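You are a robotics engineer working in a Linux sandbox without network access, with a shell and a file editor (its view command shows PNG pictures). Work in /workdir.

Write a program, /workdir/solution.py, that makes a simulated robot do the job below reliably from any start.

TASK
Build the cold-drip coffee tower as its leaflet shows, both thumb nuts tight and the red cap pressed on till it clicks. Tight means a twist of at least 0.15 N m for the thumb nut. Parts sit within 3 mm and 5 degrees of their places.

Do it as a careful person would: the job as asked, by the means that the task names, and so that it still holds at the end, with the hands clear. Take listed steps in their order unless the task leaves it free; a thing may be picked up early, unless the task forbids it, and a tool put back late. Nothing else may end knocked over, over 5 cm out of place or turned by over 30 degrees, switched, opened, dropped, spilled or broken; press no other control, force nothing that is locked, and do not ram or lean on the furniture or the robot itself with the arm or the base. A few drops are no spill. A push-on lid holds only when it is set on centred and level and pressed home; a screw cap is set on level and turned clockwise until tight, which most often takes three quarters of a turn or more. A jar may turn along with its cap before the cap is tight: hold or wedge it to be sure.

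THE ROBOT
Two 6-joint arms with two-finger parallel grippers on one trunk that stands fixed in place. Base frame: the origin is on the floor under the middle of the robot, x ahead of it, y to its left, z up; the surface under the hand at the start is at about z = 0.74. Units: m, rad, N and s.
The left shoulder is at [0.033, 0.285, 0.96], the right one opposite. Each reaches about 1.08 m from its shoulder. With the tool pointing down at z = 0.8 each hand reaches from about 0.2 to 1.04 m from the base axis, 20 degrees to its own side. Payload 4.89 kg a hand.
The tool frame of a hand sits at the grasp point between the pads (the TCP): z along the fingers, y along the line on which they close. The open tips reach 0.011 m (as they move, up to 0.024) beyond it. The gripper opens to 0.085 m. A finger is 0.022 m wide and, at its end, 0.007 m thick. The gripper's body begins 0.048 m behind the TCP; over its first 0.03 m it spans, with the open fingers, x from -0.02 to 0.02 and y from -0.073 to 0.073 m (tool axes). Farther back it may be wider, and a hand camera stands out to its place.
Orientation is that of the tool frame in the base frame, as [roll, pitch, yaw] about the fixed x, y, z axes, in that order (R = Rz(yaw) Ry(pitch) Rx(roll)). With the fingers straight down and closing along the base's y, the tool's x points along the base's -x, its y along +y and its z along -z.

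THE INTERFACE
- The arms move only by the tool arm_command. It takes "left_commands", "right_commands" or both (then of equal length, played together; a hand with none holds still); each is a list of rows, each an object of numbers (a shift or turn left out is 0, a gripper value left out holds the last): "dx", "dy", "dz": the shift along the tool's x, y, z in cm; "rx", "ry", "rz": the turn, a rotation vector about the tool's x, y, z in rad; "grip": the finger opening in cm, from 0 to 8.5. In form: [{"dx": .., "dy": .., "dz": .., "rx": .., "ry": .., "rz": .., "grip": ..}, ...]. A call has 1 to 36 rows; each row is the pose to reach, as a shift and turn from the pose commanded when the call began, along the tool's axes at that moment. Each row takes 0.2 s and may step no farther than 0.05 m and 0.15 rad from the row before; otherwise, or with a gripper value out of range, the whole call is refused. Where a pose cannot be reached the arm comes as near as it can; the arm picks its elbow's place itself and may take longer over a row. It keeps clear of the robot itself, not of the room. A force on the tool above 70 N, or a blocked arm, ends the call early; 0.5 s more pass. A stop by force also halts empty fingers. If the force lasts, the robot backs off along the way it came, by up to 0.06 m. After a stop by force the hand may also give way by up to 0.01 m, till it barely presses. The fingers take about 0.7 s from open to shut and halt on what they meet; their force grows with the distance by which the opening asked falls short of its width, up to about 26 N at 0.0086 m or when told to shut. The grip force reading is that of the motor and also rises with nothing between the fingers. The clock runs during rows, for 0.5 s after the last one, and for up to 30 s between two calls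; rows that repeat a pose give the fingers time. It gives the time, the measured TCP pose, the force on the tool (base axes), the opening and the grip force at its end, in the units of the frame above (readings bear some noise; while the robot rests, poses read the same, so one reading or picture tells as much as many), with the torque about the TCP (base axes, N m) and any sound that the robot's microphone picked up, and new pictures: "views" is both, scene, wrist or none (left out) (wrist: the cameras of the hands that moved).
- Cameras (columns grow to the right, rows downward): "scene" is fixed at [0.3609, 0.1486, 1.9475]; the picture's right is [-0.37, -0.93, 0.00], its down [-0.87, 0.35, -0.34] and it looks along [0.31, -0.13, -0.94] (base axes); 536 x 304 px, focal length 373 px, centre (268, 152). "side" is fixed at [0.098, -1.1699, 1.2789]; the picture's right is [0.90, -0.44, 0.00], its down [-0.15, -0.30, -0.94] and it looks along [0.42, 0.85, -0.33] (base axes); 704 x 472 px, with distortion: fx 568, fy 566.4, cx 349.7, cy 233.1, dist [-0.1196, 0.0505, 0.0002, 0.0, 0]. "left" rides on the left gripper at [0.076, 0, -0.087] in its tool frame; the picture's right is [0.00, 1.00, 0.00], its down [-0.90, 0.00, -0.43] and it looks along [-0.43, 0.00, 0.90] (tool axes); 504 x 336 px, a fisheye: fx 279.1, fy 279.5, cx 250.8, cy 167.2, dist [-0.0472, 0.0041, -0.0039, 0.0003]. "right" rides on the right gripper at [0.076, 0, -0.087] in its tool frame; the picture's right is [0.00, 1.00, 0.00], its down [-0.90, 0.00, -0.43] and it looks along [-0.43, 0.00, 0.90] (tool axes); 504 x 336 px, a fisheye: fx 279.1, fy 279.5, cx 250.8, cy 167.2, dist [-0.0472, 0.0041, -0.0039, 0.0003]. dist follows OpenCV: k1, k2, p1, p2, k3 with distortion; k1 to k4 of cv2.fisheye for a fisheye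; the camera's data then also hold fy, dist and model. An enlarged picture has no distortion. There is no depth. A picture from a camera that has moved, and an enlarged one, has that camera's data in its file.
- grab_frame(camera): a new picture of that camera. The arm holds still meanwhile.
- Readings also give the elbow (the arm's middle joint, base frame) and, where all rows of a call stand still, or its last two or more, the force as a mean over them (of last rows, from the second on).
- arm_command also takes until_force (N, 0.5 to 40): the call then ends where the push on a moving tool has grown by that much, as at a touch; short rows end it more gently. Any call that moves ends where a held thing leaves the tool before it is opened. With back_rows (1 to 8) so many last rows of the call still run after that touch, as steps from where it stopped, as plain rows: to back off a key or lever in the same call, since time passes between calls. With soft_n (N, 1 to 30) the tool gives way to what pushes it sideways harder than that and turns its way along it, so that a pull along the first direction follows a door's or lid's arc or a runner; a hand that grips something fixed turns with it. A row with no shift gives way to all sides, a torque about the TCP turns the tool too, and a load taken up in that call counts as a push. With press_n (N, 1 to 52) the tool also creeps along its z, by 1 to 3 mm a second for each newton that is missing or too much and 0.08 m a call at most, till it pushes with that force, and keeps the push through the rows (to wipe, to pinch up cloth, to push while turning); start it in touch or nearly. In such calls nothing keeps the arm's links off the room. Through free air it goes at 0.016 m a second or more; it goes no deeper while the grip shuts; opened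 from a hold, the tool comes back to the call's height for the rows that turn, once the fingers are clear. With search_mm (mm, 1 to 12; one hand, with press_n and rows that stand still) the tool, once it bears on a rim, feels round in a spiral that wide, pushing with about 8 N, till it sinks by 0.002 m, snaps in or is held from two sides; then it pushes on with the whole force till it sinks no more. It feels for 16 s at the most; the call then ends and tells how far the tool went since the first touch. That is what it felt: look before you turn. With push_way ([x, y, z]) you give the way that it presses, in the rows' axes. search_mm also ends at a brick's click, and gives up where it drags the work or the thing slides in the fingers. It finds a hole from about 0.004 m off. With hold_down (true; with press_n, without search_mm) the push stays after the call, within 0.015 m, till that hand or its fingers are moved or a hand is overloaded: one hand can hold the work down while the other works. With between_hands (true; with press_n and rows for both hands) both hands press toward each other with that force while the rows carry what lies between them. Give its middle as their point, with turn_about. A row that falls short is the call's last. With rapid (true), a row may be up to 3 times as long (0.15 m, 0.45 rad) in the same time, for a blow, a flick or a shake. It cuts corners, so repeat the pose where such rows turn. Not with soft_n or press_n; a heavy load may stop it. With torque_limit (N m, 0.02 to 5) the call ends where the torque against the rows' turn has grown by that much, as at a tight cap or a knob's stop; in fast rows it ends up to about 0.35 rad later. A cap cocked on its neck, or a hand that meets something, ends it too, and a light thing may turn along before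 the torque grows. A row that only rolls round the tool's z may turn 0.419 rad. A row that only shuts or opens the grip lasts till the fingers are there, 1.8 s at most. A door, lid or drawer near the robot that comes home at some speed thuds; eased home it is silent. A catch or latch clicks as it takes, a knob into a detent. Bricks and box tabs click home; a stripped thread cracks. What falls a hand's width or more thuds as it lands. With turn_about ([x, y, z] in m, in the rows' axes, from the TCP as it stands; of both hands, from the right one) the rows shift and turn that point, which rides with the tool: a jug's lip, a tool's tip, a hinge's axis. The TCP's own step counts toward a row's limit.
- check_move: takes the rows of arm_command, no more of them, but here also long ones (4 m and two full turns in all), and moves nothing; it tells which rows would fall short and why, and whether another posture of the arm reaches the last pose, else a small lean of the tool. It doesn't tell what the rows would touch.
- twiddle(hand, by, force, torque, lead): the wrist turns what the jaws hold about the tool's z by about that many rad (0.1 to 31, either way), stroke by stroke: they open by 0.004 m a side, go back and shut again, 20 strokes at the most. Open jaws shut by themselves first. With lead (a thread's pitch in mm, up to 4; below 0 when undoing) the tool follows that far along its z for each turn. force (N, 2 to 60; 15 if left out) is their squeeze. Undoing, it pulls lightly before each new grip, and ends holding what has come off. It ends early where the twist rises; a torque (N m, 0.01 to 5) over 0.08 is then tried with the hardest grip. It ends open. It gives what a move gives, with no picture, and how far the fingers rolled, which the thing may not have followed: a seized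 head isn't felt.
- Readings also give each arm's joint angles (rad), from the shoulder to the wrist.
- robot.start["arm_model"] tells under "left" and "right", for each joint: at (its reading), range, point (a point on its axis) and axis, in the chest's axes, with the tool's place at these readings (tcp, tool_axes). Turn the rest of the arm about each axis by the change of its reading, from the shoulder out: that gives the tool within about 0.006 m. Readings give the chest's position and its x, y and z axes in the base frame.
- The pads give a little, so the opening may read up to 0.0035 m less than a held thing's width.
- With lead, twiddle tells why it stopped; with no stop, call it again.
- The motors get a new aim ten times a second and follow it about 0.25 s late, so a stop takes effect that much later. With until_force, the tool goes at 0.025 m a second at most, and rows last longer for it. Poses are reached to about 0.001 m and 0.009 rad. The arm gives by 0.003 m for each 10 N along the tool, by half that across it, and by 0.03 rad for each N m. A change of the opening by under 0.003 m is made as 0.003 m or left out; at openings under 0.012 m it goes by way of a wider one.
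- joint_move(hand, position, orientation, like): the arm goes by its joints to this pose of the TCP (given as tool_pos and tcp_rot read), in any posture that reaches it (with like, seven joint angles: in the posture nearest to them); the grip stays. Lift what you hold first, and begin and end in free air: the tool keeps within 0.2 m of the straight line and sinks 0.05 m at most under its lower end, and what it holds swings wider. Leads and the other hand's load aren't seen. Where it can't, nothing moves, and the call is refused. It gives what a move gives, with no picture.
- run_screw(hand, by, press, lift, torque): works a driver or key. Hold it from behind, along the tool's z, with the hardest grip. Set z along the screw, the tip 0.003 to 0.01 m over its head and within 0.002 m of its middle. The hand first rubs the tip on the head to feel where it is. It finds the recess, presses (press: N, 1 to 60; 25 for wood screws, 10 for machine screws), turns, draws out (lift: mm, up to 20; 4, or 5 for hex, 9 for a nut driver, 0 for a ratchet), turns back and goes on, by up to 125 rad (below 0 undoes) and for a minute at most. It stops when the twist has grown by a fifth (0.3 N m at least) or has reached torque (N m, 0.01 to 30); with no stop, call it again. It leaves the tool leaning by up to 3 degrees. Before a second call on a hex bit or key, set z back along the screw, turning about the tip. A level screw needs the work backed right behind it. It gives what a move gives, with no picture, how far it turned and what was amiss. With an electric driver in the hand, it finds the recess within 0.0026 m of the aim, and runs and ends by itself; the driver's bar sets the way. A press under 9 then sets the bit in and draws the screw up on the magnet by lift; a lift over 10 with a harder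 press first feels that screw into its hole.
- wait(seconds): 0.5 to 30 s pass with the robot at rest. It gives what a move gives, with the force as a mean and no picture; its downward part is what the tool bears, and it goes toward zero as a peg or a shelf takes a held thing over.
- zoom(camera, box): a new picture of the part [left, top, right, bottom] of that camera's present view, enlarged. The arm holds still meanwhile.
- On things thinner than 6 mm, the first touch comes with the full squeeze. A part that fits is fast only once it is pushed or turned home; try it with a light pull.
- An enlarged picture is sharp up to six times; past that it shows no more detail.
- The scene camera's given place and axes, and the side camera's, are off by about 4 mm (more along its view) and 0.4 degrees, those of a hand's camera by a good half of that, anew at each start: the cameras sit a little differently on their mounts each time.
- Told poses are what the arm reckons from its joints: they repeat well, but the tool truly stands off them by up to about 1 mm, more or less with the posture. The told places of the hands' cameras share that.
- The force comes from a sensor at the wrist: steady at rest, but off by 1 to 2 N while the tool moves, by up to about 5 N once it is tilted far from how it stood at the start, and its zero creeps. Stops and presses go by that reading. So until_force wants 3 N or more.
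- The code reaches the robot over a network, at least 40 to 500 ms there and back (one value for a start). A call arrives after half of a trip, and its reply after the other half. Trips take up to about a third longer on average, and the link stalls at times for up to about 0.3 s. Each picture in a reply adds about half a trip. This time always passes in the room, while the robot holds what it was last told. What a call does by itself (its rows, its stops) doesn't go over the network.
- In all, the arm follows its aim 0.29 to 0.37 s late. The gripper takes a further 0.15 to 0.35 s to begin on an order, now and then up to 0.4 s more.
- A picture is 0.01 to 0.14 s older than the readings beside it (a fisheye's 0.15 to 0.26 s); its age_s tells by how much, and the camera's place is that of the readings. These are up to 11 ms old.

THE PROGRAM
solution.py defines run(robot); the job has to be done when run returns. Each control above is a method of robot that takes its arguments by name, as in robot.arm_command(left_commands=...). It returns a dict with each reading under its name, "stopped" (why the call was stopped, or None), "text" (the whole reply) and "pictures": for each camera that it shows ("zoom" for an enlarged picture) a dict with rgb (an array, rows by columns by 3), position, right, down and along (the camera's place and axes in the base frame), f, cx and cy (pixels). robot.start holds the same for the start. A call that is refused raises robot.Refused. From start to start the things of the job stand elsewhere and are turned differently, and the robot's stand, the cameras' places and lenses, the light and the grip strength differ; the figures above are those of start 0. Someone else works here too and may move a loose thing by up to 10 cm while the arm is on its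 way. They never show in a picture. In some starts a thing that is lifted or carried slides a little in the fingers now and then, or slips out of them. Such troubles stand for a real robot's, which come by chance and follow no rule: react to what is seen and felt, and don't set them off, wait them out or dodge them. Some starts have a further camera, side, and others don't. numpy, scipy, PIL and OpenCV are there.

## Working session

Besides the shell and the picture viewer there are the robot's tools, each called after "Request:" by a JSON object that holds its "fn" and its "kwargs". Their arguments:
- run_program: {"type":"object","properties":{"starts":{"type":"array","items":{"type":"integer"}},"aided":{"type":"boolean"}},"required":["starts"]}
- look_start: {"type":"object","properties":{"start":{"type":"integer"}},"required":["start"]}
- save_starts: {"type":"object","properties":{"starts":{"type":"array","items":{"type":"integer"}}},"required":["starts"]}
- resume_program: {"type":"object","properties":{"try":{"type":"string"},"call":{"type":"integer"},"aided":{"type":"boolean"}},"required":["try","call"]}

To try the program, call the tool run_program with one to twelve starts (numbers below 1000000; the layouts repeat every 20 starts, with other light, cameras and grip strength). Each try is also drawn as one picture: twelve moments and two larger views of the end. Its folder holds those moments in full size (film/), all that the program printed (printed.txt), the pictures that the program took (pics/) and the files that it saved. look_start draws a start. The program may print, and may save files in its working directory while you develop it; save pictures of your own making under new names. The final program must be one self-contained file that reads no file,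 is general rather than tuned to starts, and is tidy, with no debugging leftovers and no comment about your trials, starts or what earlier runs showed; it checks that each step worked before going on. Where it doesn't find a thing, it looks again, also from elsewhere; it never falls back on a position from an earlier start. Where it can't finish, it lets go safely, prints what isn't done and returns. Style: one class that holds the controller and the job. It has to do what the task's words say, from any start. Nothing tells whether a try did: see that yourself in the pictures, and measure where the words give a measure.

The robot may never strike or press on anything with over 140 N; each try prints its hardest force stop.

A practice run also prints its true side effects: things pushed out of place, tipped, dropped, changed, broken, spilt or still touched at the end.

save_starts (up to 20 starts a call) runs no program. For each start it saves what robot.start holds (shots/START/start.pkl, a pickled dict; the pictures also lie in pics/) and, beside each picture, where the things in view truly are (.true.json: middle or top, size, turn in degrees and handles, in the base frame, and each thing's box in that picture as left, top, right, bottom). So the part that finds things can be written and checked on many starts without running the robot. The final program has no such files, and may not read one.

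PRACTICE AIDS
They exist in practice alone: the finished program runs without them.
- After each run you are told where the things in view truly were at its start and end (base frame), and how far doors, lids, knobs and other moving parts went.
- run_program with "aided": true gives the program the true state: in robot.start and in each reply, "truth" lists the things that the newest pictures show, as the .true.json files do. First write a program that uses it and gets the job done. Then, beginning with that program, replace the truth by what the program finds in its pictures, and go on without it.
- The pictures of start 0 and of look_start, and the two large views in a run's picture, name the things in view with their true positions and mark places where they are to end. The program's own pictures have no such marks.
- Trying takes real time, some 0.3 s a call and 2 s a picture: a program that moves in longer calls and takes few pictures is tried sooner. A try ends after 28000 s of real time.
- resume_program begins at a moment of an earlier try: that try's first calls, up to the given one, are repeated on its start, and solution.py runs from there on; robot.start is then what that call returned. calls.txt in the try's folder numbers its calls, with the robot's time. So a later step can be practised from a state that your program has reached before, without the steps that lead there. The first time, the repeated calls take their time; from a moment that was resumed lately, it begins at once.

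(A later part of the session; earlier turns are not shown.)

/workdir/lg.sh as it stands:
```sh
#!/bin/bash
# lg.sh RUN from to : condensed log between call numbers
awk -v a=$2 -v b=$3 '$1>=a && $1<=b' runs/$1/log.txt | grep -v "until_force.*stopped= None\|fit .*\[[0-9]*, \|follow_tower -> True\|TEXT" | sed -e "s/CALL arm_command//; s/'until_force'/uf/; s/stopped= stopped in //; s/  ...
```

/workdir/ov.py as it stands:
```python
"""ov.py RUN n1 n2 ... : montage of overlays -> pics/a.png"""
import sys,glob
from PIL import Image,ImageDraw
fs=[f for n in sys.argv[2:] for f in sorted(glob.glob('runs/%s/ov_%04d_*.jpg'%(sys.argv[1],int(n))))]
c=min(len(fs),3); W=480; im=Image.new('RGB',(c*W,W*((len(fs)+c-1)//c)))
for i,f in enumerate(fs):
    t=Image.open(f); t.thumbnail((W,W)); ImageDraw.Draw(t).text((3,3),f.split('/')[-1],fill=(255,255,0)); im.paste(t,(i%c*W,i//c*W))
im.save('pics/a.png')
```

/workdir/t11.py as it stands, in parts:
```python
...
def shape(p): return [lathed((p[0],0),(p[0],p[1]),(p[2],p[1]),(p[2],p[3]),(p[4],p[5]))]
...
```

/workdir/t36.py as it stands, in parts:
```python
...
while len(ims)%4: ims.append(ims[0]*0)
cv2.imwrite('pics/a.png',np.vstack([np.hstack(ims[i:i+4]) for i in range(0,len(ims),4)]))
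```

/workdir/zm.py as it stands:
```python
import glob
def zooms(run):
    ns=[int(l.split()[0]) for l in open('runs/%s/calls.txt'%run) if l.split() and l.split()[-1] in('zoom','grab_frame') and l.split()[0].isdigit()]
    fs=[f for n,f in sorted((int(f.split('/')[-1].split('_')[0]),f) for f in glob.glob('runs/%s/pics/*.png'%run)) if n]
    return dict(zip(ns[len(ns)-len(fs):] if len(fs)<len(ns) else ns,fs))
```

Request:
{"fn": "run_program", "kwargs": {"starts": [85,86,87,88,89,90,91,92]}}

```text
start 85: the program ran to its end; ended at 1366 s after 562 calls; force stops 0; side effects: none; picture: runs/033_start85/film.png
truly, at the start (base frame, m): drip tower base middle [0.815, 0.19, 0.763], turned -55.0 degrees; small carafe middle [0.872, 0.545, 0.784], turned -88.0 degrees; drip collar middle [0.66, 0.397, 0.753], turned -88.0 degrees; lower post middle [0.89, -0.08, 0.815], turned -90.0 degrees; upper post middle [0.89, -0.2, 0.805], turned -90.0 degrees; lower post middle [0.89, -0.14, 0.815], turned -90.0 degrees; upper post middle [0.89, -0.26, 0.805], turned -90.0 degrees; dark shelf middle [0.827, -0.201, 0.758], turned -84.0 degrees; pale shelf middle [0.718, -0.165, 0.758], turned -90.0 degrees; amber grounds glass middle [0.843, 0.621, 0.784], turned -97.0 degrees; stone filter middle [0.751, 0.551, 0.773], turned 28.0 degrees; drip spreader middle [0.672, 0.54, 0.754], turned -88.0 degrees; blue water glass middle [0.757, 0.411, 0.795], turned -86.0 degrees; drip valve middle [0.826, 0.377, 0.809], turned -88.0 degrees; tank lid middle [0.684, 0.468, 0.753], turned -88.0 degrees; thumb nut middle [0.648, -0.085, 0.752], turned -90.0 degrees
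truly, at the end (base frame, m): drip tower base middle [0.704, 0.108, 0.763], turned -61.0 degrees; small carafe middle [0.704, 0.108, 0.802], turned -89.0 degrees; drip collar middle [0.703, 0.108, 0.843], turned -135.0 degrees; lower post middle [0.741, 0.044, 0.833], turned 28.0 degrees; upper post middle [0.741, 0.044, 0.943], turned -152.0 degrees; lower post middle [0.668, 0.172, 0.833], turned -60.0 degrees; upper post middle [0.668, 0.172, 0.943], turned -62.0 degrees; dark shelf middle [0.704, 0.108, 0.876], turned 119.0 degrees; pale shelf middle [0.705, 0.108, 0.988], turned -60.0 degrees; amber grounds glass middle [0.704, 0.108, 0.904], turned -142.0 degrees; stone filter middle [0.705, 0.108, 0.915], turned -3.0 degrees; drip spreader middle [0.704, 0.107, 0.951], turned -162.0 degrees; blue water glass middle [0.705, 0.108, 1.023], turned -116.0 degrees; drip valve middle [0.705, 0.108, 1.035], turned 154.0 degrees; tank lid middle [0.705, 0.108, 1.076], turned -100.0 degrees; thumb nut middle [0.668, 0.172, 1.002], turned 169.0 degrees
The tower is built, both nuts are tight and the cap has clicked.

start 86: the program ran to its end; ended at 1190 s after 529 calls; force stops 0; side effects: none; picture: runs/033_start86/film.png
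truly, at the start (base frame, m): drip tower base middle [0.737, 0.075, 0.763], turned -87.0 degrees; small carafe middle [0.816, 0.492, 0.784], turned 15.0 degrees; drip collar middle [0.605, 0.321, 0.753], turned -86.0 degrees; lower post middle [0.84, -0.18, 0.815], turned -90.0 degrees; upper post middle [0.84, -0.3, 0.805], turned -90.0 degrees; lower post middle [0.84, -0.24, 0.815], turned -90.0 degrees; upper post middle [0.84, -0.36, 0.805], turned -90.0 degrees; dark shelf middle [0.621, -0.231, 0.759], turned 176.0 degrees; pale shelf middle [0.876, -0.423, 0.753], turned 2.0 degrees; amber grounds glass middle [0.82, 0.376, 0.788], turned -86.0 degrees; stone filter middle [0.737, 0.457, 0.773], turned -101.0 degrees; drip spreader middle [0.599, 0.491, 0.754], turned -63.0 degrees; blue water glass middle [0.721, 0.381, 0.795], turned -86.0 degrees; drip valve middle [0.772, 0.308, 0.809], turned -86.0 degrees; tank lid middle [0.625, 0.393, 0.753], turned -86.0 degrees; thumb nut middle [0.574, -0.153, 0.752], turned -125.0 degrees
truly, at the end (base frame, m): drip tower base middle [0.684, 0.058, 0.763], turned -85.0 degrees; small carafe middle [0.684, 0.058, 0.802], turned -25.0 degrees; drip collar middle [0.684, 0.057, 0.843], turned -155.0 degrees; lower post middle [0.678, 0.131, 0.833], turned -175.0 degrees; upper post middle [0.691, -0.015, 0.943], turned -87.0 degrees; lower post middle [0.691, -0.016, 0.833], turned -86.0 degrees; upper post middle [0.678, 0.131, 0.943], turned -85.0 degrees; dark shelf middle [0.685, 0.058, 0.876], turned -85.0 degrees; pale shelf middle [0.685, 0.058, 0.988], turned 95.0 degrees; amber grounds glass middle [0.684, 0.059, 0.904], turned -111.0 degrees; stone filter middle [0.684, 0.058, 0.915], turned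 -171.0 degrees; drip spreader middle [0.683, 0.059, 0.951], turned -103.0 degrees; blue water glass middle [0.685, 0.058, 1.023], turned -126.0 degrees; drip valve middle [0.686, 0.058, 1.035], turned -6.0 degrees; tank lid middle [0.685, 0.059, 1.076], turned -96.0 degrees; thumb nut middle [0.678, 0.131, 1.002], turned 145.0 degrees
The tower is built, both nuts are tight and the cap has clicked.

start 87: the program ran to its end; ended at 1234 s after 535 calls; force stops 0; side effects: none; picture: runs/033_start87/film.png
truly, at the start (base frame, m): drip tower base middle [0.606, 0.023, 0.763], turned -102.0 degrees; small carafe middle [0.699, 0.451, 0.784], turned -99.0 degrees; drip collar middle [0.51, 0.295, 0.753], turned -90.0 degrees; lower post middle [0.74, -0.18, 0.815], turned -90.0 degrees; upper post middle [0.74, -0.3, 0.805], turned -90.0 degrees; lower post middle [0.74, -0.24, 0.815], turned -90.0 degrees; upper post middle [0.74, -0.36, 0.805], turned -90.0 degrees; dark shelf middle [0.68, -0.447, 0.746], turned 7.0 degrees; pale shelf middle [0.568, -0.265, 0.758], turned -90.0 degrees; amber grounds glass middle [0.763, 0.358, 0.788], turned -6.0 degrees; stone filter middle [0.625, 0.437, 0.773], turned -90.0 degrees; drip spreader middle [0.494, 0.47, 0.755], turned -23.0 degrees; blue water glass middle [0.67, 0.359, 0.795], turned 69.0 degrees; drip valve middle [0.675, 0.27, 0.809], turned -90.0 degrees; tank lid middle [0.535, 0.365, 0.753], turned -90.0 degrees; thumb nut middle [0.498, -0.185, 0.752], turned -90.0 degrees
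truly, at the end (base frame, m): drip tower base middle [0.606, 0.023, 0.763], turned -102.0 degrees; small carafe middle [0.606, 0.023, 0.802], turned -142.0 degrees; drip collar middle [0.607, 0.024, 0.843], turned -150.0 degrees; lower post middle [0.622, 0.095, 0.833], turned 168.0 degrees; upper post middle [0.622, 0.095, 0.943], turned -14.0 degrees; lower post middle [0.592, -0.05, 0.833], turned -103.0 degrees; upper post middle [0.592, -0.05, 0.943], turned -104.0 degrees; dark shelf middle [0.607, 0.023, 0.876], turned 78.0 degrees; pale shelf middle [0.607, 0.023, 0.988], turned -102.0 degrees; amber grounds glass middle [0.606, 0.024, 0.904], turned -32.0 degrees; stone filter middle [0.606, 0.023, 0.915], turned -131.0 degrees; drip spreader middle [0.606, 0.024, 0.951], turned -79.0 degrees; blue water glass middle [0.607, 0.024, 1.023], turned 42.0 degrees; drip valve middle [0.607, 0.024, 1.035], turned -72.0 degrees; tank lid middle [0.606, 0.025, 1.076], turned -132.0 degrees; thumb nut middle [0.622, 0.095, 1.002], turned -99.0 degrees
upper post: something is in the way of the fingers
The tower is built, both nuts are tight and the cap has clicked.

start 88: the program ran to its end; ended at 1430 s after 569 calls; force stops 0; side effects: none; picture: runs/033_start88/film.png
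truly, at the start (base frame, m): drip tower base middle [0.665, 0.098, 0.763], turned -56.0 degrees; small carafe middle [0.786, 0.446, 0.784], turned -176.0 degrees; drip collar middle [0.56, 0.345, 0.753], turned -90.0 degrees; lower post middle [0.79, -0.13, 0.815], turned -90.0 degrees; upper post middle [0.79, -0.25, 0.805], turned -90.0 degrees; lower post middle [0.79, -0.19, 0.815], turned -90.0 degrees; upper post middle [0.79, -0.31, 0.805], turned -90.0 degrees; dark shelf middle [0.71, -0.215, 0.758], turned -90.0 degrees; pale shelf middle [0.637, -0.21, 0.758], turned 88.0 degrees; amber grounds glass middle [0.811, 0.35, 0.788], turned -165.0 degrees; stone filter middle [0.675, 0.487, 0.773], turned -90.0 degrees; drip spreader middle [0.575, 0.573, 0.753], turned 3.0 degrees; blue water glass middle [0.658, 0.574, 0.791], turned -66.0 degrees; drip valve middle [0.725, 0.32, 0.809], turned -90.0 degrees; tank lid middle [0.553, 0.467, 0.753], turned 21.0 degrees; thumb nut middle [0.548, -0.135, 0.752], turned -90.0 degrees
truly, at the end (base frame, m): drip tower base middle [0.665, 0.098, 0.763], turned -56.0 degrees; small carafe middle [0.665, 0.097, 0.802], turned 158.0 degrees; drip collar middle [0.664, 0.097, 0.843], turned -105.0 degrees; lower post middle [0.624, 0.159, 0.833], turned -146.0 degrees; upper post middle [0.624, 0.159, 0.943], turned -56.0 degrees; lower post middle [0.706, 0.036, 0.833], turned -58.0 degrees; upper post middle [0.706, 0.036, 0.943], turned -148.0 degrees; dark shelf middle [0.665, 0.098, 0.876], turned 123.0 degrees; pale shelf middle [0.665, 0.098, 0.988], turned -57.0 degrees; amber grounds glass middle [0.665, 0.097, 0.904], turned -177.0 degrees; stone filter middle [0.664, 0.097, 0.915], turned -116.0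 degrees; drip spreader middle [0.664, 0.097, 0.951], turned -50.0 degrees; blue water glass middle [0.664, 0.098, 1.023], turned -107.0 degrees; drip valve middle [0.664, 0.098, 1.035], turned -55.0 degrees; tank lid middle [0.663, 0.098, 1.076], turned -4.0 degrees; thumb nut middle [0.706, 0.036, 1.002], turned -151.0 degrees
collar: it is not where it was seen
The tower is built, both nuts are tight and the cap has clicked.

start 89: the program ran to its end; ended at 1283 s after 571 calls; force stops 0; side effects: none; picture: runs/033_start89/film.png
truly, at the start (base frame, m): drip tower base middle [0.705, 0.148, 0.763], turned -75.0 degrees; small carafe middle [0.8, 0.537, 0.784], turned -91.0 degrees; drip collar middle [0.61, 0.395, 0.753], turned -90.0 degrees; lower post middle [0.84, -0.08, 0.815], turned -90.0 degrees; upper post middle [0.84, -0.2, 0.805], turned -90.0 degrees; lower post middle [0.84, -0.14, 0.815], turned -90.0 degrees; upper post middle [0.84, -0.26, 0.805], turned -90.0 degrees; dark shelf middle [0.758, -0.208, 0.759], turned -91.0 degrees; pale shelf middle [0.668, -0.201, 0.758], turned -93.0 degrees; amber grounds glass middle [0.828, 0.435, 0.788], turned -90.0 degrees; stone filter middle [0.725, 0.537, 0.773], turned -90.0 degrees; drip spreader middle [0.61, 0.561, 0.754], turned 28.0 degrees; blue water glass middle [0.73, 0.447, 0.795], turned -90.0 degrees; drip valve middle [0.775, 0.37, 0.809], turned -90.0 degrees; tank lid middle [0.635, 0.465, 0.753], turned -90.0 degrees; thumb nut middle [0.578, -0.074, 0.752], turned -41.0 degrees
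truly, at the end (base frame, m): drip tower base middle [0.642, 0.11, 0.763], turned -73.0 degrees; small carafe middle [0.641, 0.111, 0.802], turned -119.0 degrees; drip collar middle [0.641, 0.111, 0.843], turned -134.0 degrees; lower post middle [0.663, 0.039, 0.833], turned -75.0 degrees; upper post middle [0.62, 0.18, 0.943], turned 107.0 degrees; lower post middle [0.62, 0.181, 0.833], turned -163.0 degrees; upper post middle [0.663, 0.04, 0.943], turned -74.0 degrees; dark shelf middle [0.642, 0.11, 0.876], turned 107.0 degrees; pale shelf middle [0.641, 0.11, 0.988], turned -73.0 degrees; amber grounds glass middle [0.641, 0.111, 0.904], turned -117.0 degrees; stone filter middle [0.641, 0.11, 0.915], turned -133.0 degrees; drip spreader middle [0.641, 0.111, 0.951], turned -15.0 degrees; blue water glass middle [0.641, 0.11, 1.023], turned -117.0 degrees; drip valve middle [0.64, 0.11, 1.035], turned -87.0 degrees; tank lid middle [0.64, 0.11, 1.076], turned -116.0 degrees; thumb nut middle [0.663, 0.04, 1.002], turned -47.0 degrees
amber glass: it slipped out of the fingers
The tower is built, both nuts are tight and the cap has clicked.

start 90: the program ran to its end; ended at 1315 s after 552 calls; force stops 0; side effects: none; picture: runs/033_start90/film.png
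truly, at the start (base frame, m): drip tower base middle [0.699, 0.023, 0.763], turned -101.0 degrees; small carafe middle [0.875, 0.437, 0.784], turned -90.0 degrees; drip collar middle [0.66, 0.295, 0.753], turned -90.0 degrees; lower post middle [0.89, -0.18, 0.815], turned -90.0 degrees; upper post middle [0.89, -0.3, 0.805], turned -90.0 degrees; lower post middle [0.89, -0.24, 0.815], turned -90.0 degrees; upper post middle [0.89, -0.36, 0.805], turned -90.0 degrees; dark shelf middle [0.81, -0.265, 0.758], turned -90.0 degrees; pale shelf middle [0.718, -0.265, 0.758], turned -90.0 degrees; amber grounds glass middle [0.878, 0.335, 0.788], turned -90.0 degrees; stone filter middle [0.684, 0.524, 0.769], turned -150.0 degrees; drip spreader middle [0.787, 0.522, 0.753], turned -57.0 degrees; blue water glass middle [0.794, 0.394, 0.795], turned 1.0 degrees; drip valve middle [0.825, 0.27, 0.809], turned -90.0 degrees; tank lid middle [0.682, 0.427, 0.753], turned -6.0 degrees; thumb nut middle [0.648, -0.185, 0.752], turned -90.0 degrees
truly, at the end (base frame, m): drip tower base middle [0.699, 0.023, 0.763], turned -101.0 degrees; small carafe middle [0.698, 0.023, 0.802], turned -130.0 degrees; drip collar middle [0.698, 0.023, 0.843], turned -116.0 degrees; lower post middle [0.685, -0.049, 0.833], turned -103.0 degrees; upper post middle [0.685, -0.049, 0.943], turned -102.0 degrees; lower post middle [0.713, 0.096, 0.833], turned 168.0 degrees; upper post middle [0.713, 0.096, 0.943], turned -102.0 degrees; dark shelf middle [0.699, 0.024, 0.876], turned -101.0 degrees; pale shelf middle [0.699, 0.024, 0.988], turned -101.0 degrees; amber grounds glass middle [0.699, 0.024, 0.904], turned -116.0 degrees; stone filter middle [0.7, 0.023, 0.915], turned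 168.0 degrees; drip spreader middle [0.699, 0.024, 0.951], turned -100.0 degrees; blue water glass middle [0.701, 0.024, 1.023], turned 5.0 degrees; drip valve middle [0.701, 0.024, 1.035], turned -26.0 degrees; tank lid middle [0.701, 0.024, 1.076], turned 14.0 degrees; thumb nut middle [0.685, -0.049, 1.002], turned -105.0 degrees
The tower is built, both nuts are tight and the cap has clicked.

start 91: the program ran to its end; ended at 1719 s after 702 calls; force stops 0; side effects: none; picture: runs/033_start91/film.png
truly, at the start (base frame, m): drip tower base middle [0.675, -0.002, 0.763], turned -67.0 degrees; small carafe middle [0.838, 0.377, 0.784], turned 83.0 degrees; drip collar middle [0.641, 0.473, 0.749], turned 23.0 degrees; lower post middle [0.84, -0.23, 0.815], turned -90.0 degrees; upper post middle [0.84, -0.35, 0.805], turned -90.0 degrees; lower post middle [0.84, -0.29, 0.815], turned -90.0 degrees; upper post middle [0.84, -0.41, 0.805], turned -90.0 degrees; dark shelf middle [0.762, -0.386, 0.758], turned -79.0 degrees; pale shelf middle [0.665, -0.359, 0.759], turned 88.0 degrees; amber grounds glass middle [0.828, 0.285, 0.788], turned -90.0 degrees; stone filter middle [0.734, 0.42, 0.773], turned 28.0 degrees; drip spreader middle [0.625, 0.387, 0.754], turned -90.0 degrees; blue water glass middle [0.73, 0.297, 0.795], turned -90.0 degrees; drip valve middle [0.775, 0.22, 0.809], turned -90.0 degrees; tank lid middle [0.635, 0.315, 0.753], turned -90.0 degrees; thumb nut middle [0.598, -0.235, 0.752], turned -90.0 degrees
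truly, at the end (base frame, m): drip tower base middle [0.675, -0.002, 0.763], turned -67.0 degrees; small carafe middle [0.674, -0.002, 0.802], turned 62.0 degrees; drip collar middle [0.674, -0.002, 0.843], turned -11.0 degrees; lower post middle [0.704, -0.07, 0.833], turned -68.0 degrees; upper post middle [0.704, -0.07, 0.943], turned -68.0 degrees; lower post middle [0.646, 0.066, 0.833], turned -68.0 degrees; upper post middle [0.646, 0.065, 0.943], turned 21.0 degrees; dark shelf middle [0.675, -0.002, 0.876], turned -68.0 degrees; pale shelf middle [0.676, -0.002, 0.988], turned -67.0 degrees; amber grounds glass middle [0.675, -0.002, 0.904], turned -112.0 degrees; stone filter middle [0.675, -0.002, 0.915], turned -10.0 degrees; drip spreader middle [0.675, -0.002, 0.951], turned -171.0 degrees; blue water glass middle [0.675, -0.002, 1.023], turned -97.0 degrees; drip valve middle [0.676, -0.003, 1.035], turned 9.0 degrees; tank lid middle [0.676, -0.003, 1.076], turned -52.0 degrees; thumb nut middle [0.704, -0.07, 1.002], turned -86.0 degrees
collar: it is not fully in its seat
lower post: it is not where it was seen
The tower is built, both nuts are tight and the cap has clicked.

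start 92: the program ran to its end; ended at 1363 s after 554 calls; force stops 0; side effects: none; picture: runs/033_start92/film.png
truly, at the start (base frame, m): drip tower base middle [0.807, 0.123, 0.763], turned -85.0 degrees; small carafe middle [0.888, 0.547, 0.784], turned -94.0 degrees; drip collar middle [0.664, 0.419, 0.753], turned -94.0 degrees; lower post middle [0.89, -0.08, 0.815], turned -90.0 degrees; upper post middle [0.89, -0.2, 0.805], turned -90.0 degrees; lower post middle [0.89, -0.14, 0.815], turned -90.0 degrees; upper post middle [0.89, -0.26, 0.805], turned -90.0 degrees; dark shelf middle [0.81, -0.165, 0.758], turned -90.0 degrees; pale shelf middle [0.718, -0.165, 0.758], turned -90.0 degrees; amber grounds glass middle [0.885, 0.445, 0.788], turned -94.0 degrees; stone filter middle [0.804, 0.584, 0.773], turned 62.0 degrees; drip spreader middle [0.672, 0.578, 0.754], turned 52.0 degrees; blue water glass middle [0.788, 0.463, 0.795], turned -94.0 degrees; drip valve middle [0.828, 0.383, 0.809], turned -94.0 degrees; tank lid middle [0.694, 0.487, 0.753], turned -94.0 degrees; thumb nut middle [0.648, -0.054, 0.752], turned -165.0 degrees
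truly, at the end (base frame, m): drip tower base middle [0.664, 0.094, 0.763], turned -89.0 degrees; small carafe middle [0.664, 0.095, 0.802], turned -123.0 degrees; drip collar middle [0.664, 0.095, 0.843], turned -138.0 degrees; lower post middle [0.665, 0.02, 0.833], turned 89.0 degrees; upper post middle [0.666, 0.021, 0.943], turned -91.0 degrees; lower post middle [0.664, 0.168, 0.833], turned -90.0 degrees; upper post middle [0.663, 0.168, 0.943], turned -92.0 degrees; dark shelf middle [0.664, 0.094, 0.876], turned -90.0 degrees; pale shelf middle [0.665, 0.095, 0.988], turned -89.0 degrees; amber grounds glass middle [0.664, 0.094, 0.904], turned -123.0 degrees; stone filter middle [0.665, 0.093, 0.915], turned 18.0 degrees; drip spreader middle [0.664, 0.095, 0.951], turned 9.0 degrees; blue water glass middle [0.666, 0.094, 1.023], turned -123.0 degrees; drip valve middle [0.665, 0.095, 1.035], turned -48.0 degrees; tank lid middle [0.665, 0.095, 1.076], turned -123.0 degrees; thumb nut middle [0.666, 0.021, 1.002], turned -77.0 degrees
The tower is built, both nuts are tight and the cap has clicked.
```

```bash
cd /workdir && ls runs/033_start85/film runs/033_start85 && ls runs/033_start85/pics | tail -6 && cat > endview.py <<'E'
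import sys,glob,cv2,numpy as np
tiles=[]
for r in sorted(glob.glob('runs/%s_start*'%sys.argv[1]),key=lambda s:int(s.split('start')[1])):
    z=sorted(glob.glob(r+'/pics/*zoom*.png'),key=lambda s:int(s.split('/')[-1].split('_')[0]))
    a=cv2.resize(cv2.imread(z[-1]),(200,200))
    im=cv2.imread(r+'/film.png'); h,w=im.shape[:2]
    f=sorted(glob.glob(r+'/film/*'))
    last=cv2.imread([x for x in f if 'end' not in x][-1])
    b=last.astype(int); red=((b[...,2]>1.9*b[...,1])&(b[...,2]>1.9*b[...,0])&(b[...,2]>90)).astype(np.float32)
    y,x=np.unravel_index(cv2.GaussianBlur(red,(0,0),2).argmax(),red.shape); s=last.shape[1]//10
    pad=cv2.copyMakeBorder(last,2*s,2*s,2*s,2*s,cv2.BORDER_CONSTANT)
    c=cv2.resize(pad[y+2*s-s*2//3:y+2*s+s*4//3,x+s:x+3*s],(200,200),interpolation=cv2.INTER_CUBIC)
    t=np.vstack([c,a]); cv2.putText(t,r.split('start')[1],(4,18),0,.6,(0,255,255),2); tiles.append(t)
while len(tiles)%4: tiles.append(0*tiles[0])
cv2.imwrite('pics/a.png',np.vstack([np.hstack(tiles[i:i+4]) for i in range(0,len(tiles),4)]))
E
python endview.py 033
```

```text
runs/033_start85:
calls.txt
film
film.png
pics
printed.txt
solution.py

runs/033_start85/film:
00_0s.png
01_40s.png
02_89s.png
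03_139s.png
04_198s.png
05_282s.png
06_440s.png
07_612s.png
08_805s.png
09_950s.png
10_1176s.png
11_1366s.png
601_zoom.json
601_zoom.png
604_zoom.json
604_zoom.png
619_zoom.json
619_zoom.png
```

View /workdir/pics/a.png

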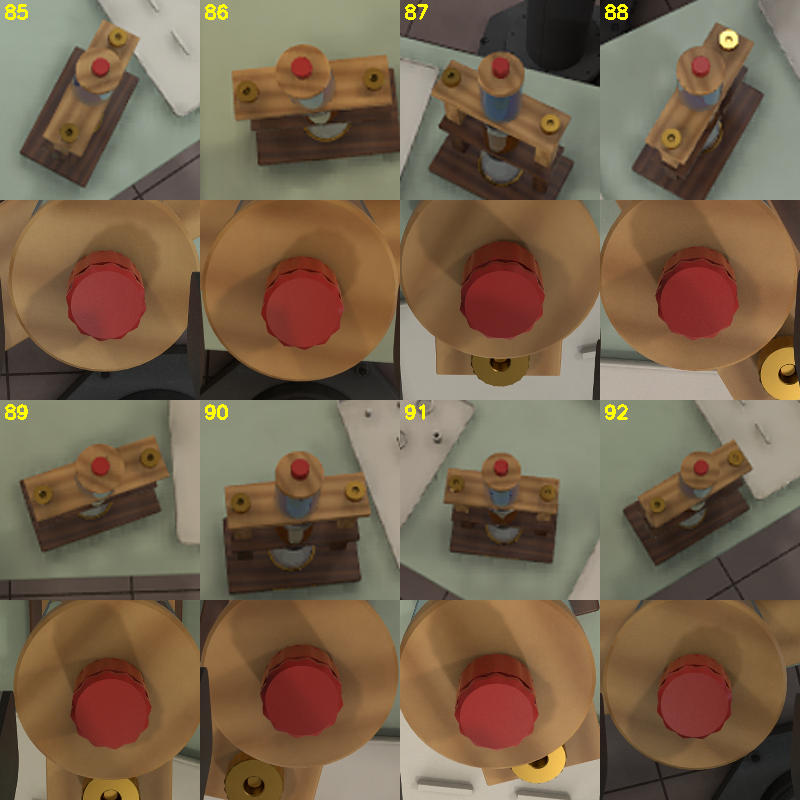

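```bash
cd /workdir && ./lg.sh 030_start79 240 275 200; cat runs/033_start91/printed.txt
```

```text
 242 388 {uf: 4.5} row 7 (left hand): TOUCH (696.9 -0.9 970.5 t178.6) F [-0.2 -0.6 0. ] w 56.0 
 242 388 place -> [-0.2 -0.7 -0.0|-0.1 -0.1 -120.3] cpu 5
 243 390 grip -> 60.8 asked 61.0 force 0.1 
 245 391 fit spreader [245] q0.77 [-0.2 0.7 0.3|0.6 0.2 -0.0] (696.4 0.3 941.2 t0.6) err [0.5 0.2 0.2]
 245 391 verify -> [-0.3 -0.0 0.2|0.0 0.7 -120.3] 
 245 391 === STEP 9 upper post 0
 245 391 plan -> total 0.4 right direct True cost 0.0 grip (0.0 0.0 102.7 t180.0) open 38 heading -89 
 245 391 plan -> total 0.4 right direct True cost 0.0 grip (0.0 0.0 102.7 t180.0) open 38 heading -90 
 249 401 fit upper post [249] q0.78 [0.5 0.8 0.0|-0.0 1.3 -3.4] (788.8 -408.8 744.4 t1.5) err [-0.5 1.3 -0.2]
 251 403 fit upper post [251] q0.80 [-0.2 0.3 0.0|0.1 0.1 -1.6] (788.6 -408.4 744.4 t1.7) err [-0.6 0.4 -0.2]
 253 407 {uf: 4.5} row 8 (right hand): TOUCH (792.4 -408.9 860.1 t178.3) F [-0.8 0.7 3.1] w 41.2 
 253 407 TROUBLE something is in the way of the fingers ['fetch', 'pick', 'reach_for']
 253 407 === STEP 9 upper post 1
 253 407 plan -> total 0.4 right direct True cost 0.0 grip (0.0 0.0 102.7 t180.0) open 38 heading -89 
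 253 407 plan -> total 1.3 right direct True cost 0.5 grip (6.1 0.0 104.7 t165.7) open 38 heading -5 
 256 410 fit upper post [256] q0.96 [0.3 1.2 -0.2|0.2 -0.0 -0.7] (788.9 -348.6 744.1 t0.2) err [-0.9 1.3 0.6]
 259 413 fit upper post [259] q0.94 [-0.1 -0.5 0.4|-0.0 -0.0 -0.0] (788.8 -349.1 744.5 t0.1) err [-1. 0.9 1. ]
 262 417 fit upper post [262] q0.87 [0.2 -0.1 -0.3|0.1 -0.0 0.1] (789.0 -349.2 744.2 t0.2) err [-0.9 0.6 0.7]
 263 419 grip -> 24.0 asked 0.0 force 30.8 
 264 419 fit upper post [264] q0.95 [-0.2 -0.0 -0.5|0.2 -0.5 -0.4] (788.8 -349.2 743.7 t0.6) err [-1.6 0.4 -0.8]
 264 419 inspect -> (True, '(0.4 0.0 103.9 t179.0)', ([-0.7, -0.7])) 
 264 419 outlook -> [-13.8 68.6 0.0|0.0 0.0 0.0] 
 268 429 fit lower post [268] q0.74 [0.7 0.0 1.1|-0.0 0.0 -0.2] (680.5 74.4 763.1 t0.1) err [-0.3 1.3 1.1]
 271 432 fit upper post [271] q0.89 [-2.1 0.7 0.2|0.0 0.0 0.9] (679.4 74.5 925.8 t0.2) err [-0.7 0.7 -0.7]
 271 432 inspect -> (True, '(-0.8 1.9 103.6 t179.0)', ([-0.6, -0.7])) 
 274 439 {uf: 4.5} row 14 (right hand): TOUCH (681.1 72.8 985.7 t179.1) F [-0.4 0.5 0.4] w 24.0 
 274 439 place -> [-0.5 0.1 0.1|-0.1 -0.1 -0.0] 
 275 440 grip -> 28.8 asked 29.0 force 0.1 
collar: it is not fully in its seat
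lower post: it is not where it was seen
The tower is built, both nuts are tight and the cap has clicked.
```

View /workdir/runs/033_start91/film.png

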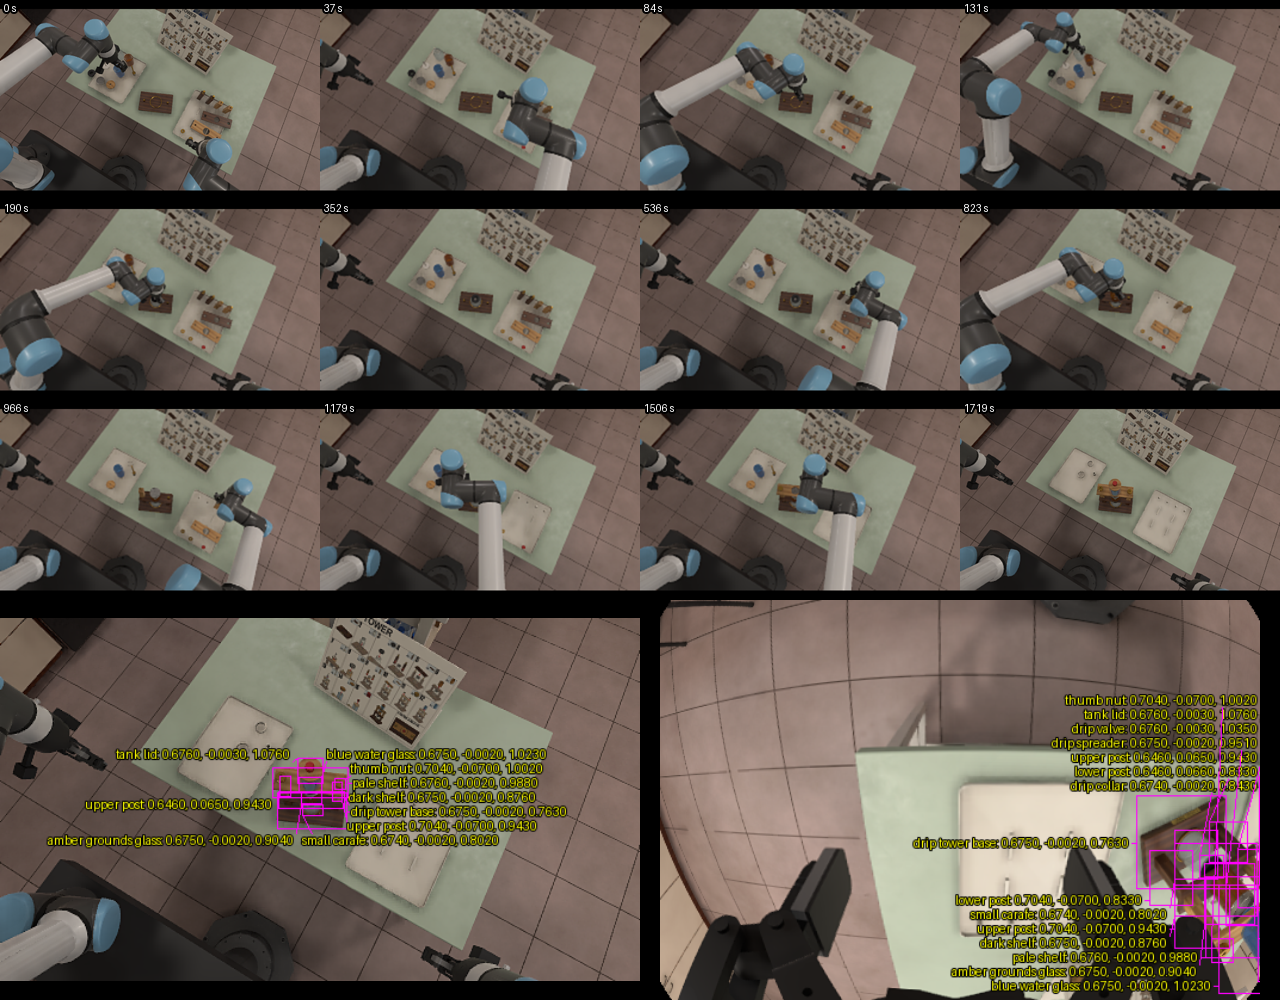

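```bash
cd /workdir && python ov.py 030_start79 249 251 256 259; grep "upper post" runs/030_start79/log.txt | cut -c1-170 | sed -n '1,8p;20,32p'; cat runs/033_start91/calls.txt | sed -n 95,175p | awk '{printf "%s:%s:%s ", $1,$2,substr($4,1,4)}'
```

```text
  61    95  find -> ('upper post', ('0.53', '(788.6 -349.8 744.3 t0.2)')) 
  61    95  find -> ('upper post', ('0.49', '(788.3 -409.5 744.3 t0.2)')) 
 245   391 === STEP 9 upper post 0
 249   401  fit upper post [249] q0.78 [0.5 0.8 0.0|-0.0 1.3 -3.4] (788.8 -408.8 744.4 t1.5) err [-0.5  1.3 -0.2]
 251   403  fit upper post [251] q0.80 [-0.2 0.3 0.0|0.1 0.1 -1.6] (788.6 -408.4 744.4 t1.7) err [-0.6  0.4 -0.2]
 253   407 === STEP 9 upper post 1
 256   410  fit upper post [256] q0.96 [0.3 1.2 -0.2|0.2 -0.0 -0.7] (788.9 -348.6 744.1 t0.2) err [-0.9  1.3  0.6]
 259   413  fit upper post [259] q0.94 [-0.1 -0.5 0.4|-0.0 -0.0 -0.0] (788.8 -349.1 744.5 t0.1) err [-1.   0.9  1. ]
 315   502  fit upper post [315] q0.94 [0.4 -0.8 1.1|-0.0 -0.0 0.0] (680.4 73.6 882.9 t0.2) err [-0.7  0.8  0.4]
 316   502  fit upper post [316] q1.00 [-0.3 -0.2 -0.5|0.1 -0.0 -0.0] (707.9 -71.0 881.9 t0.1) err [-1.1  1.  -0.6]
 339   540  fit upper post [339] q0.96 [-0.3 0.6 -0.4|0.2 0.2 -0.2] (680.0 74.3 882.4 t0.2) err [-0.8  1.3  0.9]
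 372   744   fit upper post [372] q0.96 [-0.7 -0.0 0.0|-0.0 0.0 0.3] (680.1 74.3 883.2 t0.0) err [-0.9  1.3  1.7]
 389   772  fit upper post [389] q0.99 [0.7 0.6 0.2|0.1 -0.1 -0.0] (708.6 -70.4 882.0 t0.1) err [-1.4  1.5  0.5]
 430   988   fit upper post [430] q1.00 [0.5 -0.4 0.0|0.0 -0.0 0.8] (708.6 -71.1 883.2 t0.0) err [-1.4  0.9  1.7]
95:172.2:zoom 96:179.3:arm_ 97:183.2:arm_ 98:183.4:zoom 99:185.3:arm_ 100:185.5:zoom 101:189.5:arm_ 102:191.1:arm_ 103:193.7:arm_ 104:194.9:arm_ 105:196.3:arm_ 106:196.5:zoom 107:198.4:arm_ 108:200.8:arm_ 109:201.0:zoom 110:205.4:arm_ 111:205.6:zoom 112:210.9:arm_ 113:211.1:zoom 114:213.0:arm_ 115:213.2:zoom 116:215.1:arm_ 117:216.6:arm_ 118:216.7:zoom 119:218.8:arm_ 120:219.0:zoom 121:221.4:arm_ 122:223.1:arm_ 123:223.2:zoom 124:225.1:arm_ 125:225.3:zoom 126:227.4:arm_ 127:228.8:arm_ 128:231.2:arm_ 129:232.7:arm_ 130:234.1:arm_ 131:234.3:zoom 132:236.3:arm_ 133:240.3:arm_ 134:244.4:arm_ 135:245.8:arm_ 136:246.0:zoom 137:248.5:arm_ 138:253.7:arm_ 139:255.7:arm_ 140:255.9:zoom 141:256.2:zoom 142:258.9:arm_ 143:259.0:zoom 144:259.3:zoom 145:261.7:arm_ 146:261.8:zoom 147:262.1:zoom 148:264.7:arm_ 149:264.8:zoom 150:265.1:zoom 151:267.5:arm_ 152:267.7:zoom 153:268.0:zoom 154:302.1:arm_ 155:305.9:arm_ 156:306.2:zoom 157:306.5:zoom 158:308.9:arm_ 159:309.1:zoom 160:309.4:zoom 161:311.8:arm_ 162:311.9:zoom 163:312.2:zoom 164:314.6:arm_ 165:314.8:zoom 166:315.1:zoom 167:317.5:arm_ 168:317.6:zoom 169:317.9:zoom 170:351.9:arm_ 171:355.8:arm_ 172:355.9:zoom 173:356.2:zoom 174:359.4:arm_ 175:359.6:zoom 
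```

View /workdir/pics/a.png

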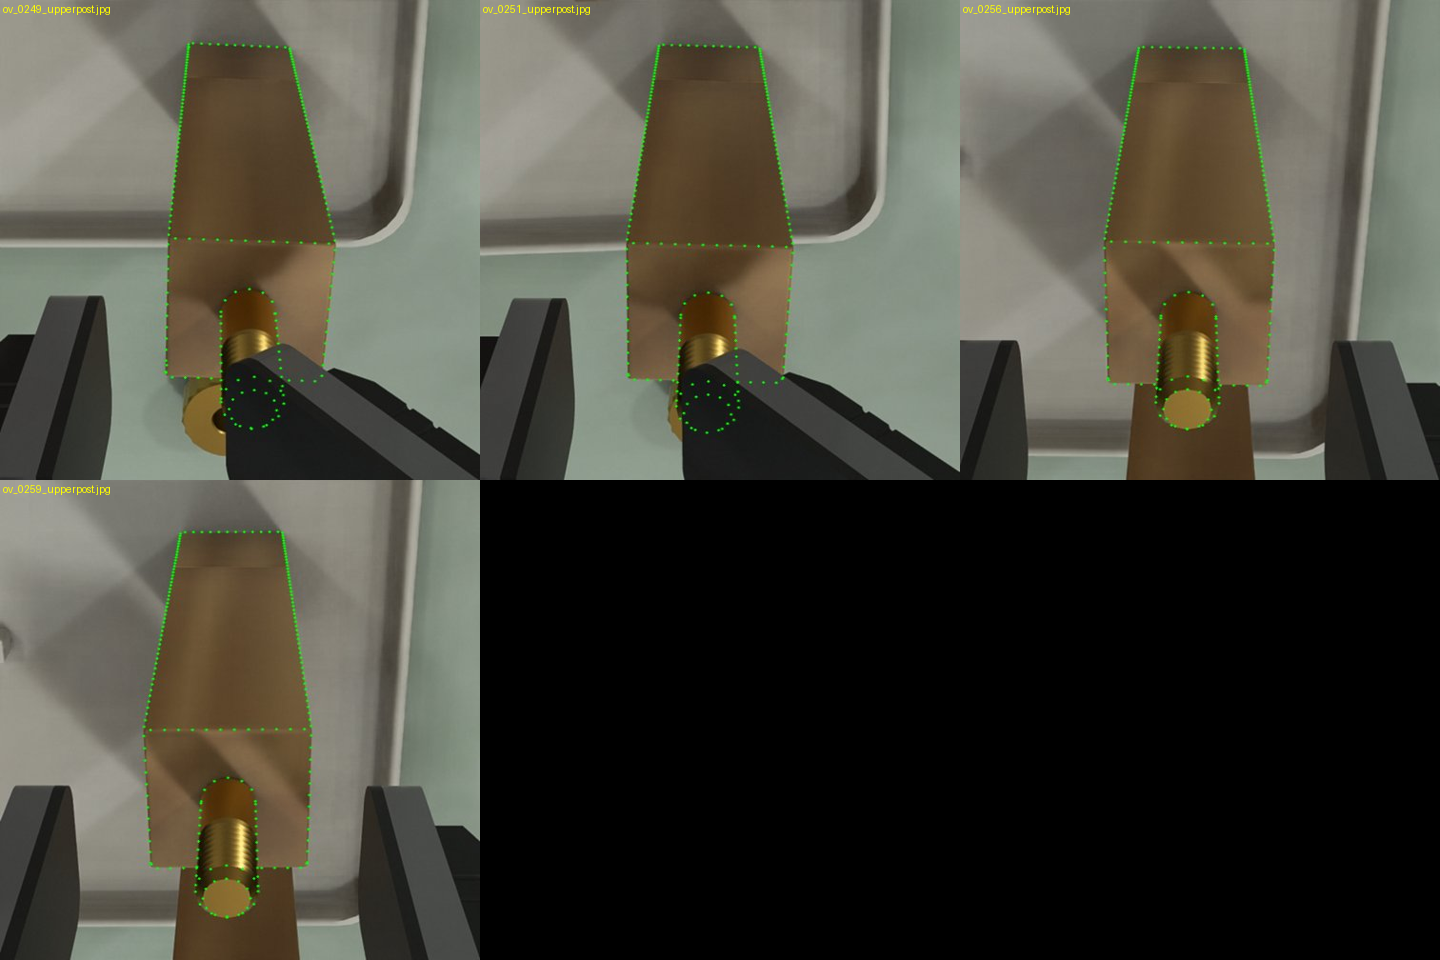

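```bash
cd /workdir && cat mz.py; ./lg.sh 030_start79 150 200 160 | grep -E "STEP|grip|uf|TROUBLE"; sed -n 244,256p runs/030_start79/calls.txt; ls runs/033_start91/pics | grep png | tr '\n' ' ' | cut -c1-1400
```

```text
"""mz.py RUN from to [cols] [size]: montage of the pictures between call numbers"""
import sys,glob,cv2,numpy as np
run,a,b=sys.argv[1],int(sys.argv[2]),int(sys.argv[3]); cols=int(sys.argv[4]) if len(sys.argv)>4 else 5; S=int(sys.argv[5]) if len(sys.argv)>5 else 300
ims=[]
from zm import zooms
for n,f in zooms(run).items():
    if a<=n<=b:
        im=cv2.imread(f); k=S/max(im.shape[:2]); im=cv2.resize(im,None,fx=k,fy=k,interpolation=cv2.INTER_AREA); c=np.zeros((S,S,3),np.uint8); c[:im.shape[0],:im.shape[1]]=im[:S,:S]; cv2.putText(c,str(n),(4,16),0,.55,(0,0,255),2); ims.append(c)
ims+=[ims[0]*0]*(-len(ims)%cols)
cv2.imwrite('pics/a.png',np.vstack([np.hstack(ims[i:i+cols]) for i in range(0,len(ims),cols)]))
 150 239 === STEP 5 dark shelf 0
 150 239 plan -> total 0.9 right direct True cost 0.5 grip (4.9 0.0 24.0 t165.7) open 72 heading 90 
 161 258 grip -> 58.0 asked 0.0 force 30.7 
 172 274 {uf: 4.5} row 18 (right hand): TOUCH (694.3 6.9 894.7 t165.9) F [ 0.3 -0.1 1.4] w 58.0 
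 173 276 grip -> 63.2 asked 63.0 force 0.1 
 175 277 === STEP 6 amber glass 0
 175 277 plan -> total 0.0 left direct True cost 0.0 grip (0.0 0.0 83.3 t180.0) open 70 heading -0 
 186 296 grip -> 56.0 asked 0.0 force 30.7 
 196 311 {uf: 4.5} row 14 (left hand): TOUCH (696.3 -0.5 943.7 t179.7) F [0.2 0. 0.4] w 56.0 
 197 313 grip -> 61.2 asked 61.0 force 0.0 
 199 314 === STEP 7 filter 0
 199 314 plan -> total 51.0 left direct True cost 0.0 grip (0.0 0.0 72.1 t180.0) open 27 heading 15 
244 391.1 s arm_command
245 391.1 s zoom
246 393.2 s arm_command
247 397.1 s arm_command
248 401.4 s arm_command
249 401.5 s zoom
250 403.0 s arm_command
251 403.1 s zoom
252 404.6 s arm_command
253 406.7 s arm_command
254 408.7 s arm_command
255 410.2 s arm_command
256 410.3 s zoom
000_left.png 000_right.png 000_scene.png 000_side.png 008_zoom.png 009_zoom.png 011_zoom.png 012_zoom.png 015_zoom.png 016_zoom.png 018_zoom.png 019_zoom.png 022_zoom.png 023_zoom.png 027_zoom.png 028_zoom.png 030_zoom.png 031_zoom.png 034_zoom.png 035_zoom.png 037_zoom.png 038_zoom.png 041_zoom.png 042_zoom.png 046_zoom.png 050_zoom.png 052_zoom.png 057_zoom.png 067_zoom.png 071_zoom.png 073_zoom.png 078_zoom.png 083_zoom.png 086_zoom.png 090_zoom.png 092_zoom.png 096_zoom.png 098_zoom.png 105_zoom.png 109_zoom.png 114_zoom.png 117_zoom.png 119_zoom.png 123_zoom.png 125_zoom.png 132_zoom.png 136_zoom.png 138_zoom.png 140_zoom.png 143_zoom.png 146_zoom.png 148_zoom.png 151_zoom.png 154_zoom.png 160_zoom.png 166_zoom.png 171_zoom.png 172_zoom.png 174_zoom.png 175_zoom.png 177_zoom.png 178_zoom.png 180_zoom.png 181_zoom.png 184_zoom.png 185_zoom.png 189_zoom.png 190_zoom.png 192_zoom.png 193_zoom.png 195_zoom.png 196_zoom.png 198_zoom.png 199_zoom.png 201_zoom.png 202_zoom.png 206_zoom.png 207_zoom.png 209_zoom.png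 210_zoom.png 212_zoom.png 213_zoom.png 215_zoom.png 216_zoom.png 218_zoom.png 220_zoom.png 224_zoom.png 225_zoom.png 227_zoom.png 228_zoom.png 230_zoom.png 231_zoom.png 233_zoom.png 234_zoom.png 236_zoom.png 237_zoom.png 241_zoom.png 243_zoom.png 245_zoom.png 251_zoom.png 253_zoom.png 255_zoom.png 261_zoom.png 263_zoom.png 265_zoom.png 271_zoom.png 274_zoom.png 276_zoo
```

```bash
cd /workdir && python mz.py 033_start91 95 137 5 240 && cp pics/a.png pics/b.png; python - <<'E'
import cv2,numpy as np
from zm import zooms
z=zooms('033_start87'); print([n for n in z if 225<n<300])
E
python mz.py 033_start87 236 290 6 200
```

```text
[228, 231, 233, 236, 238, 244, 248, 250, 255, 258, 261, 263, 266, 268, 274, 277, 280, 283, 285, 288, 291, 297]
```

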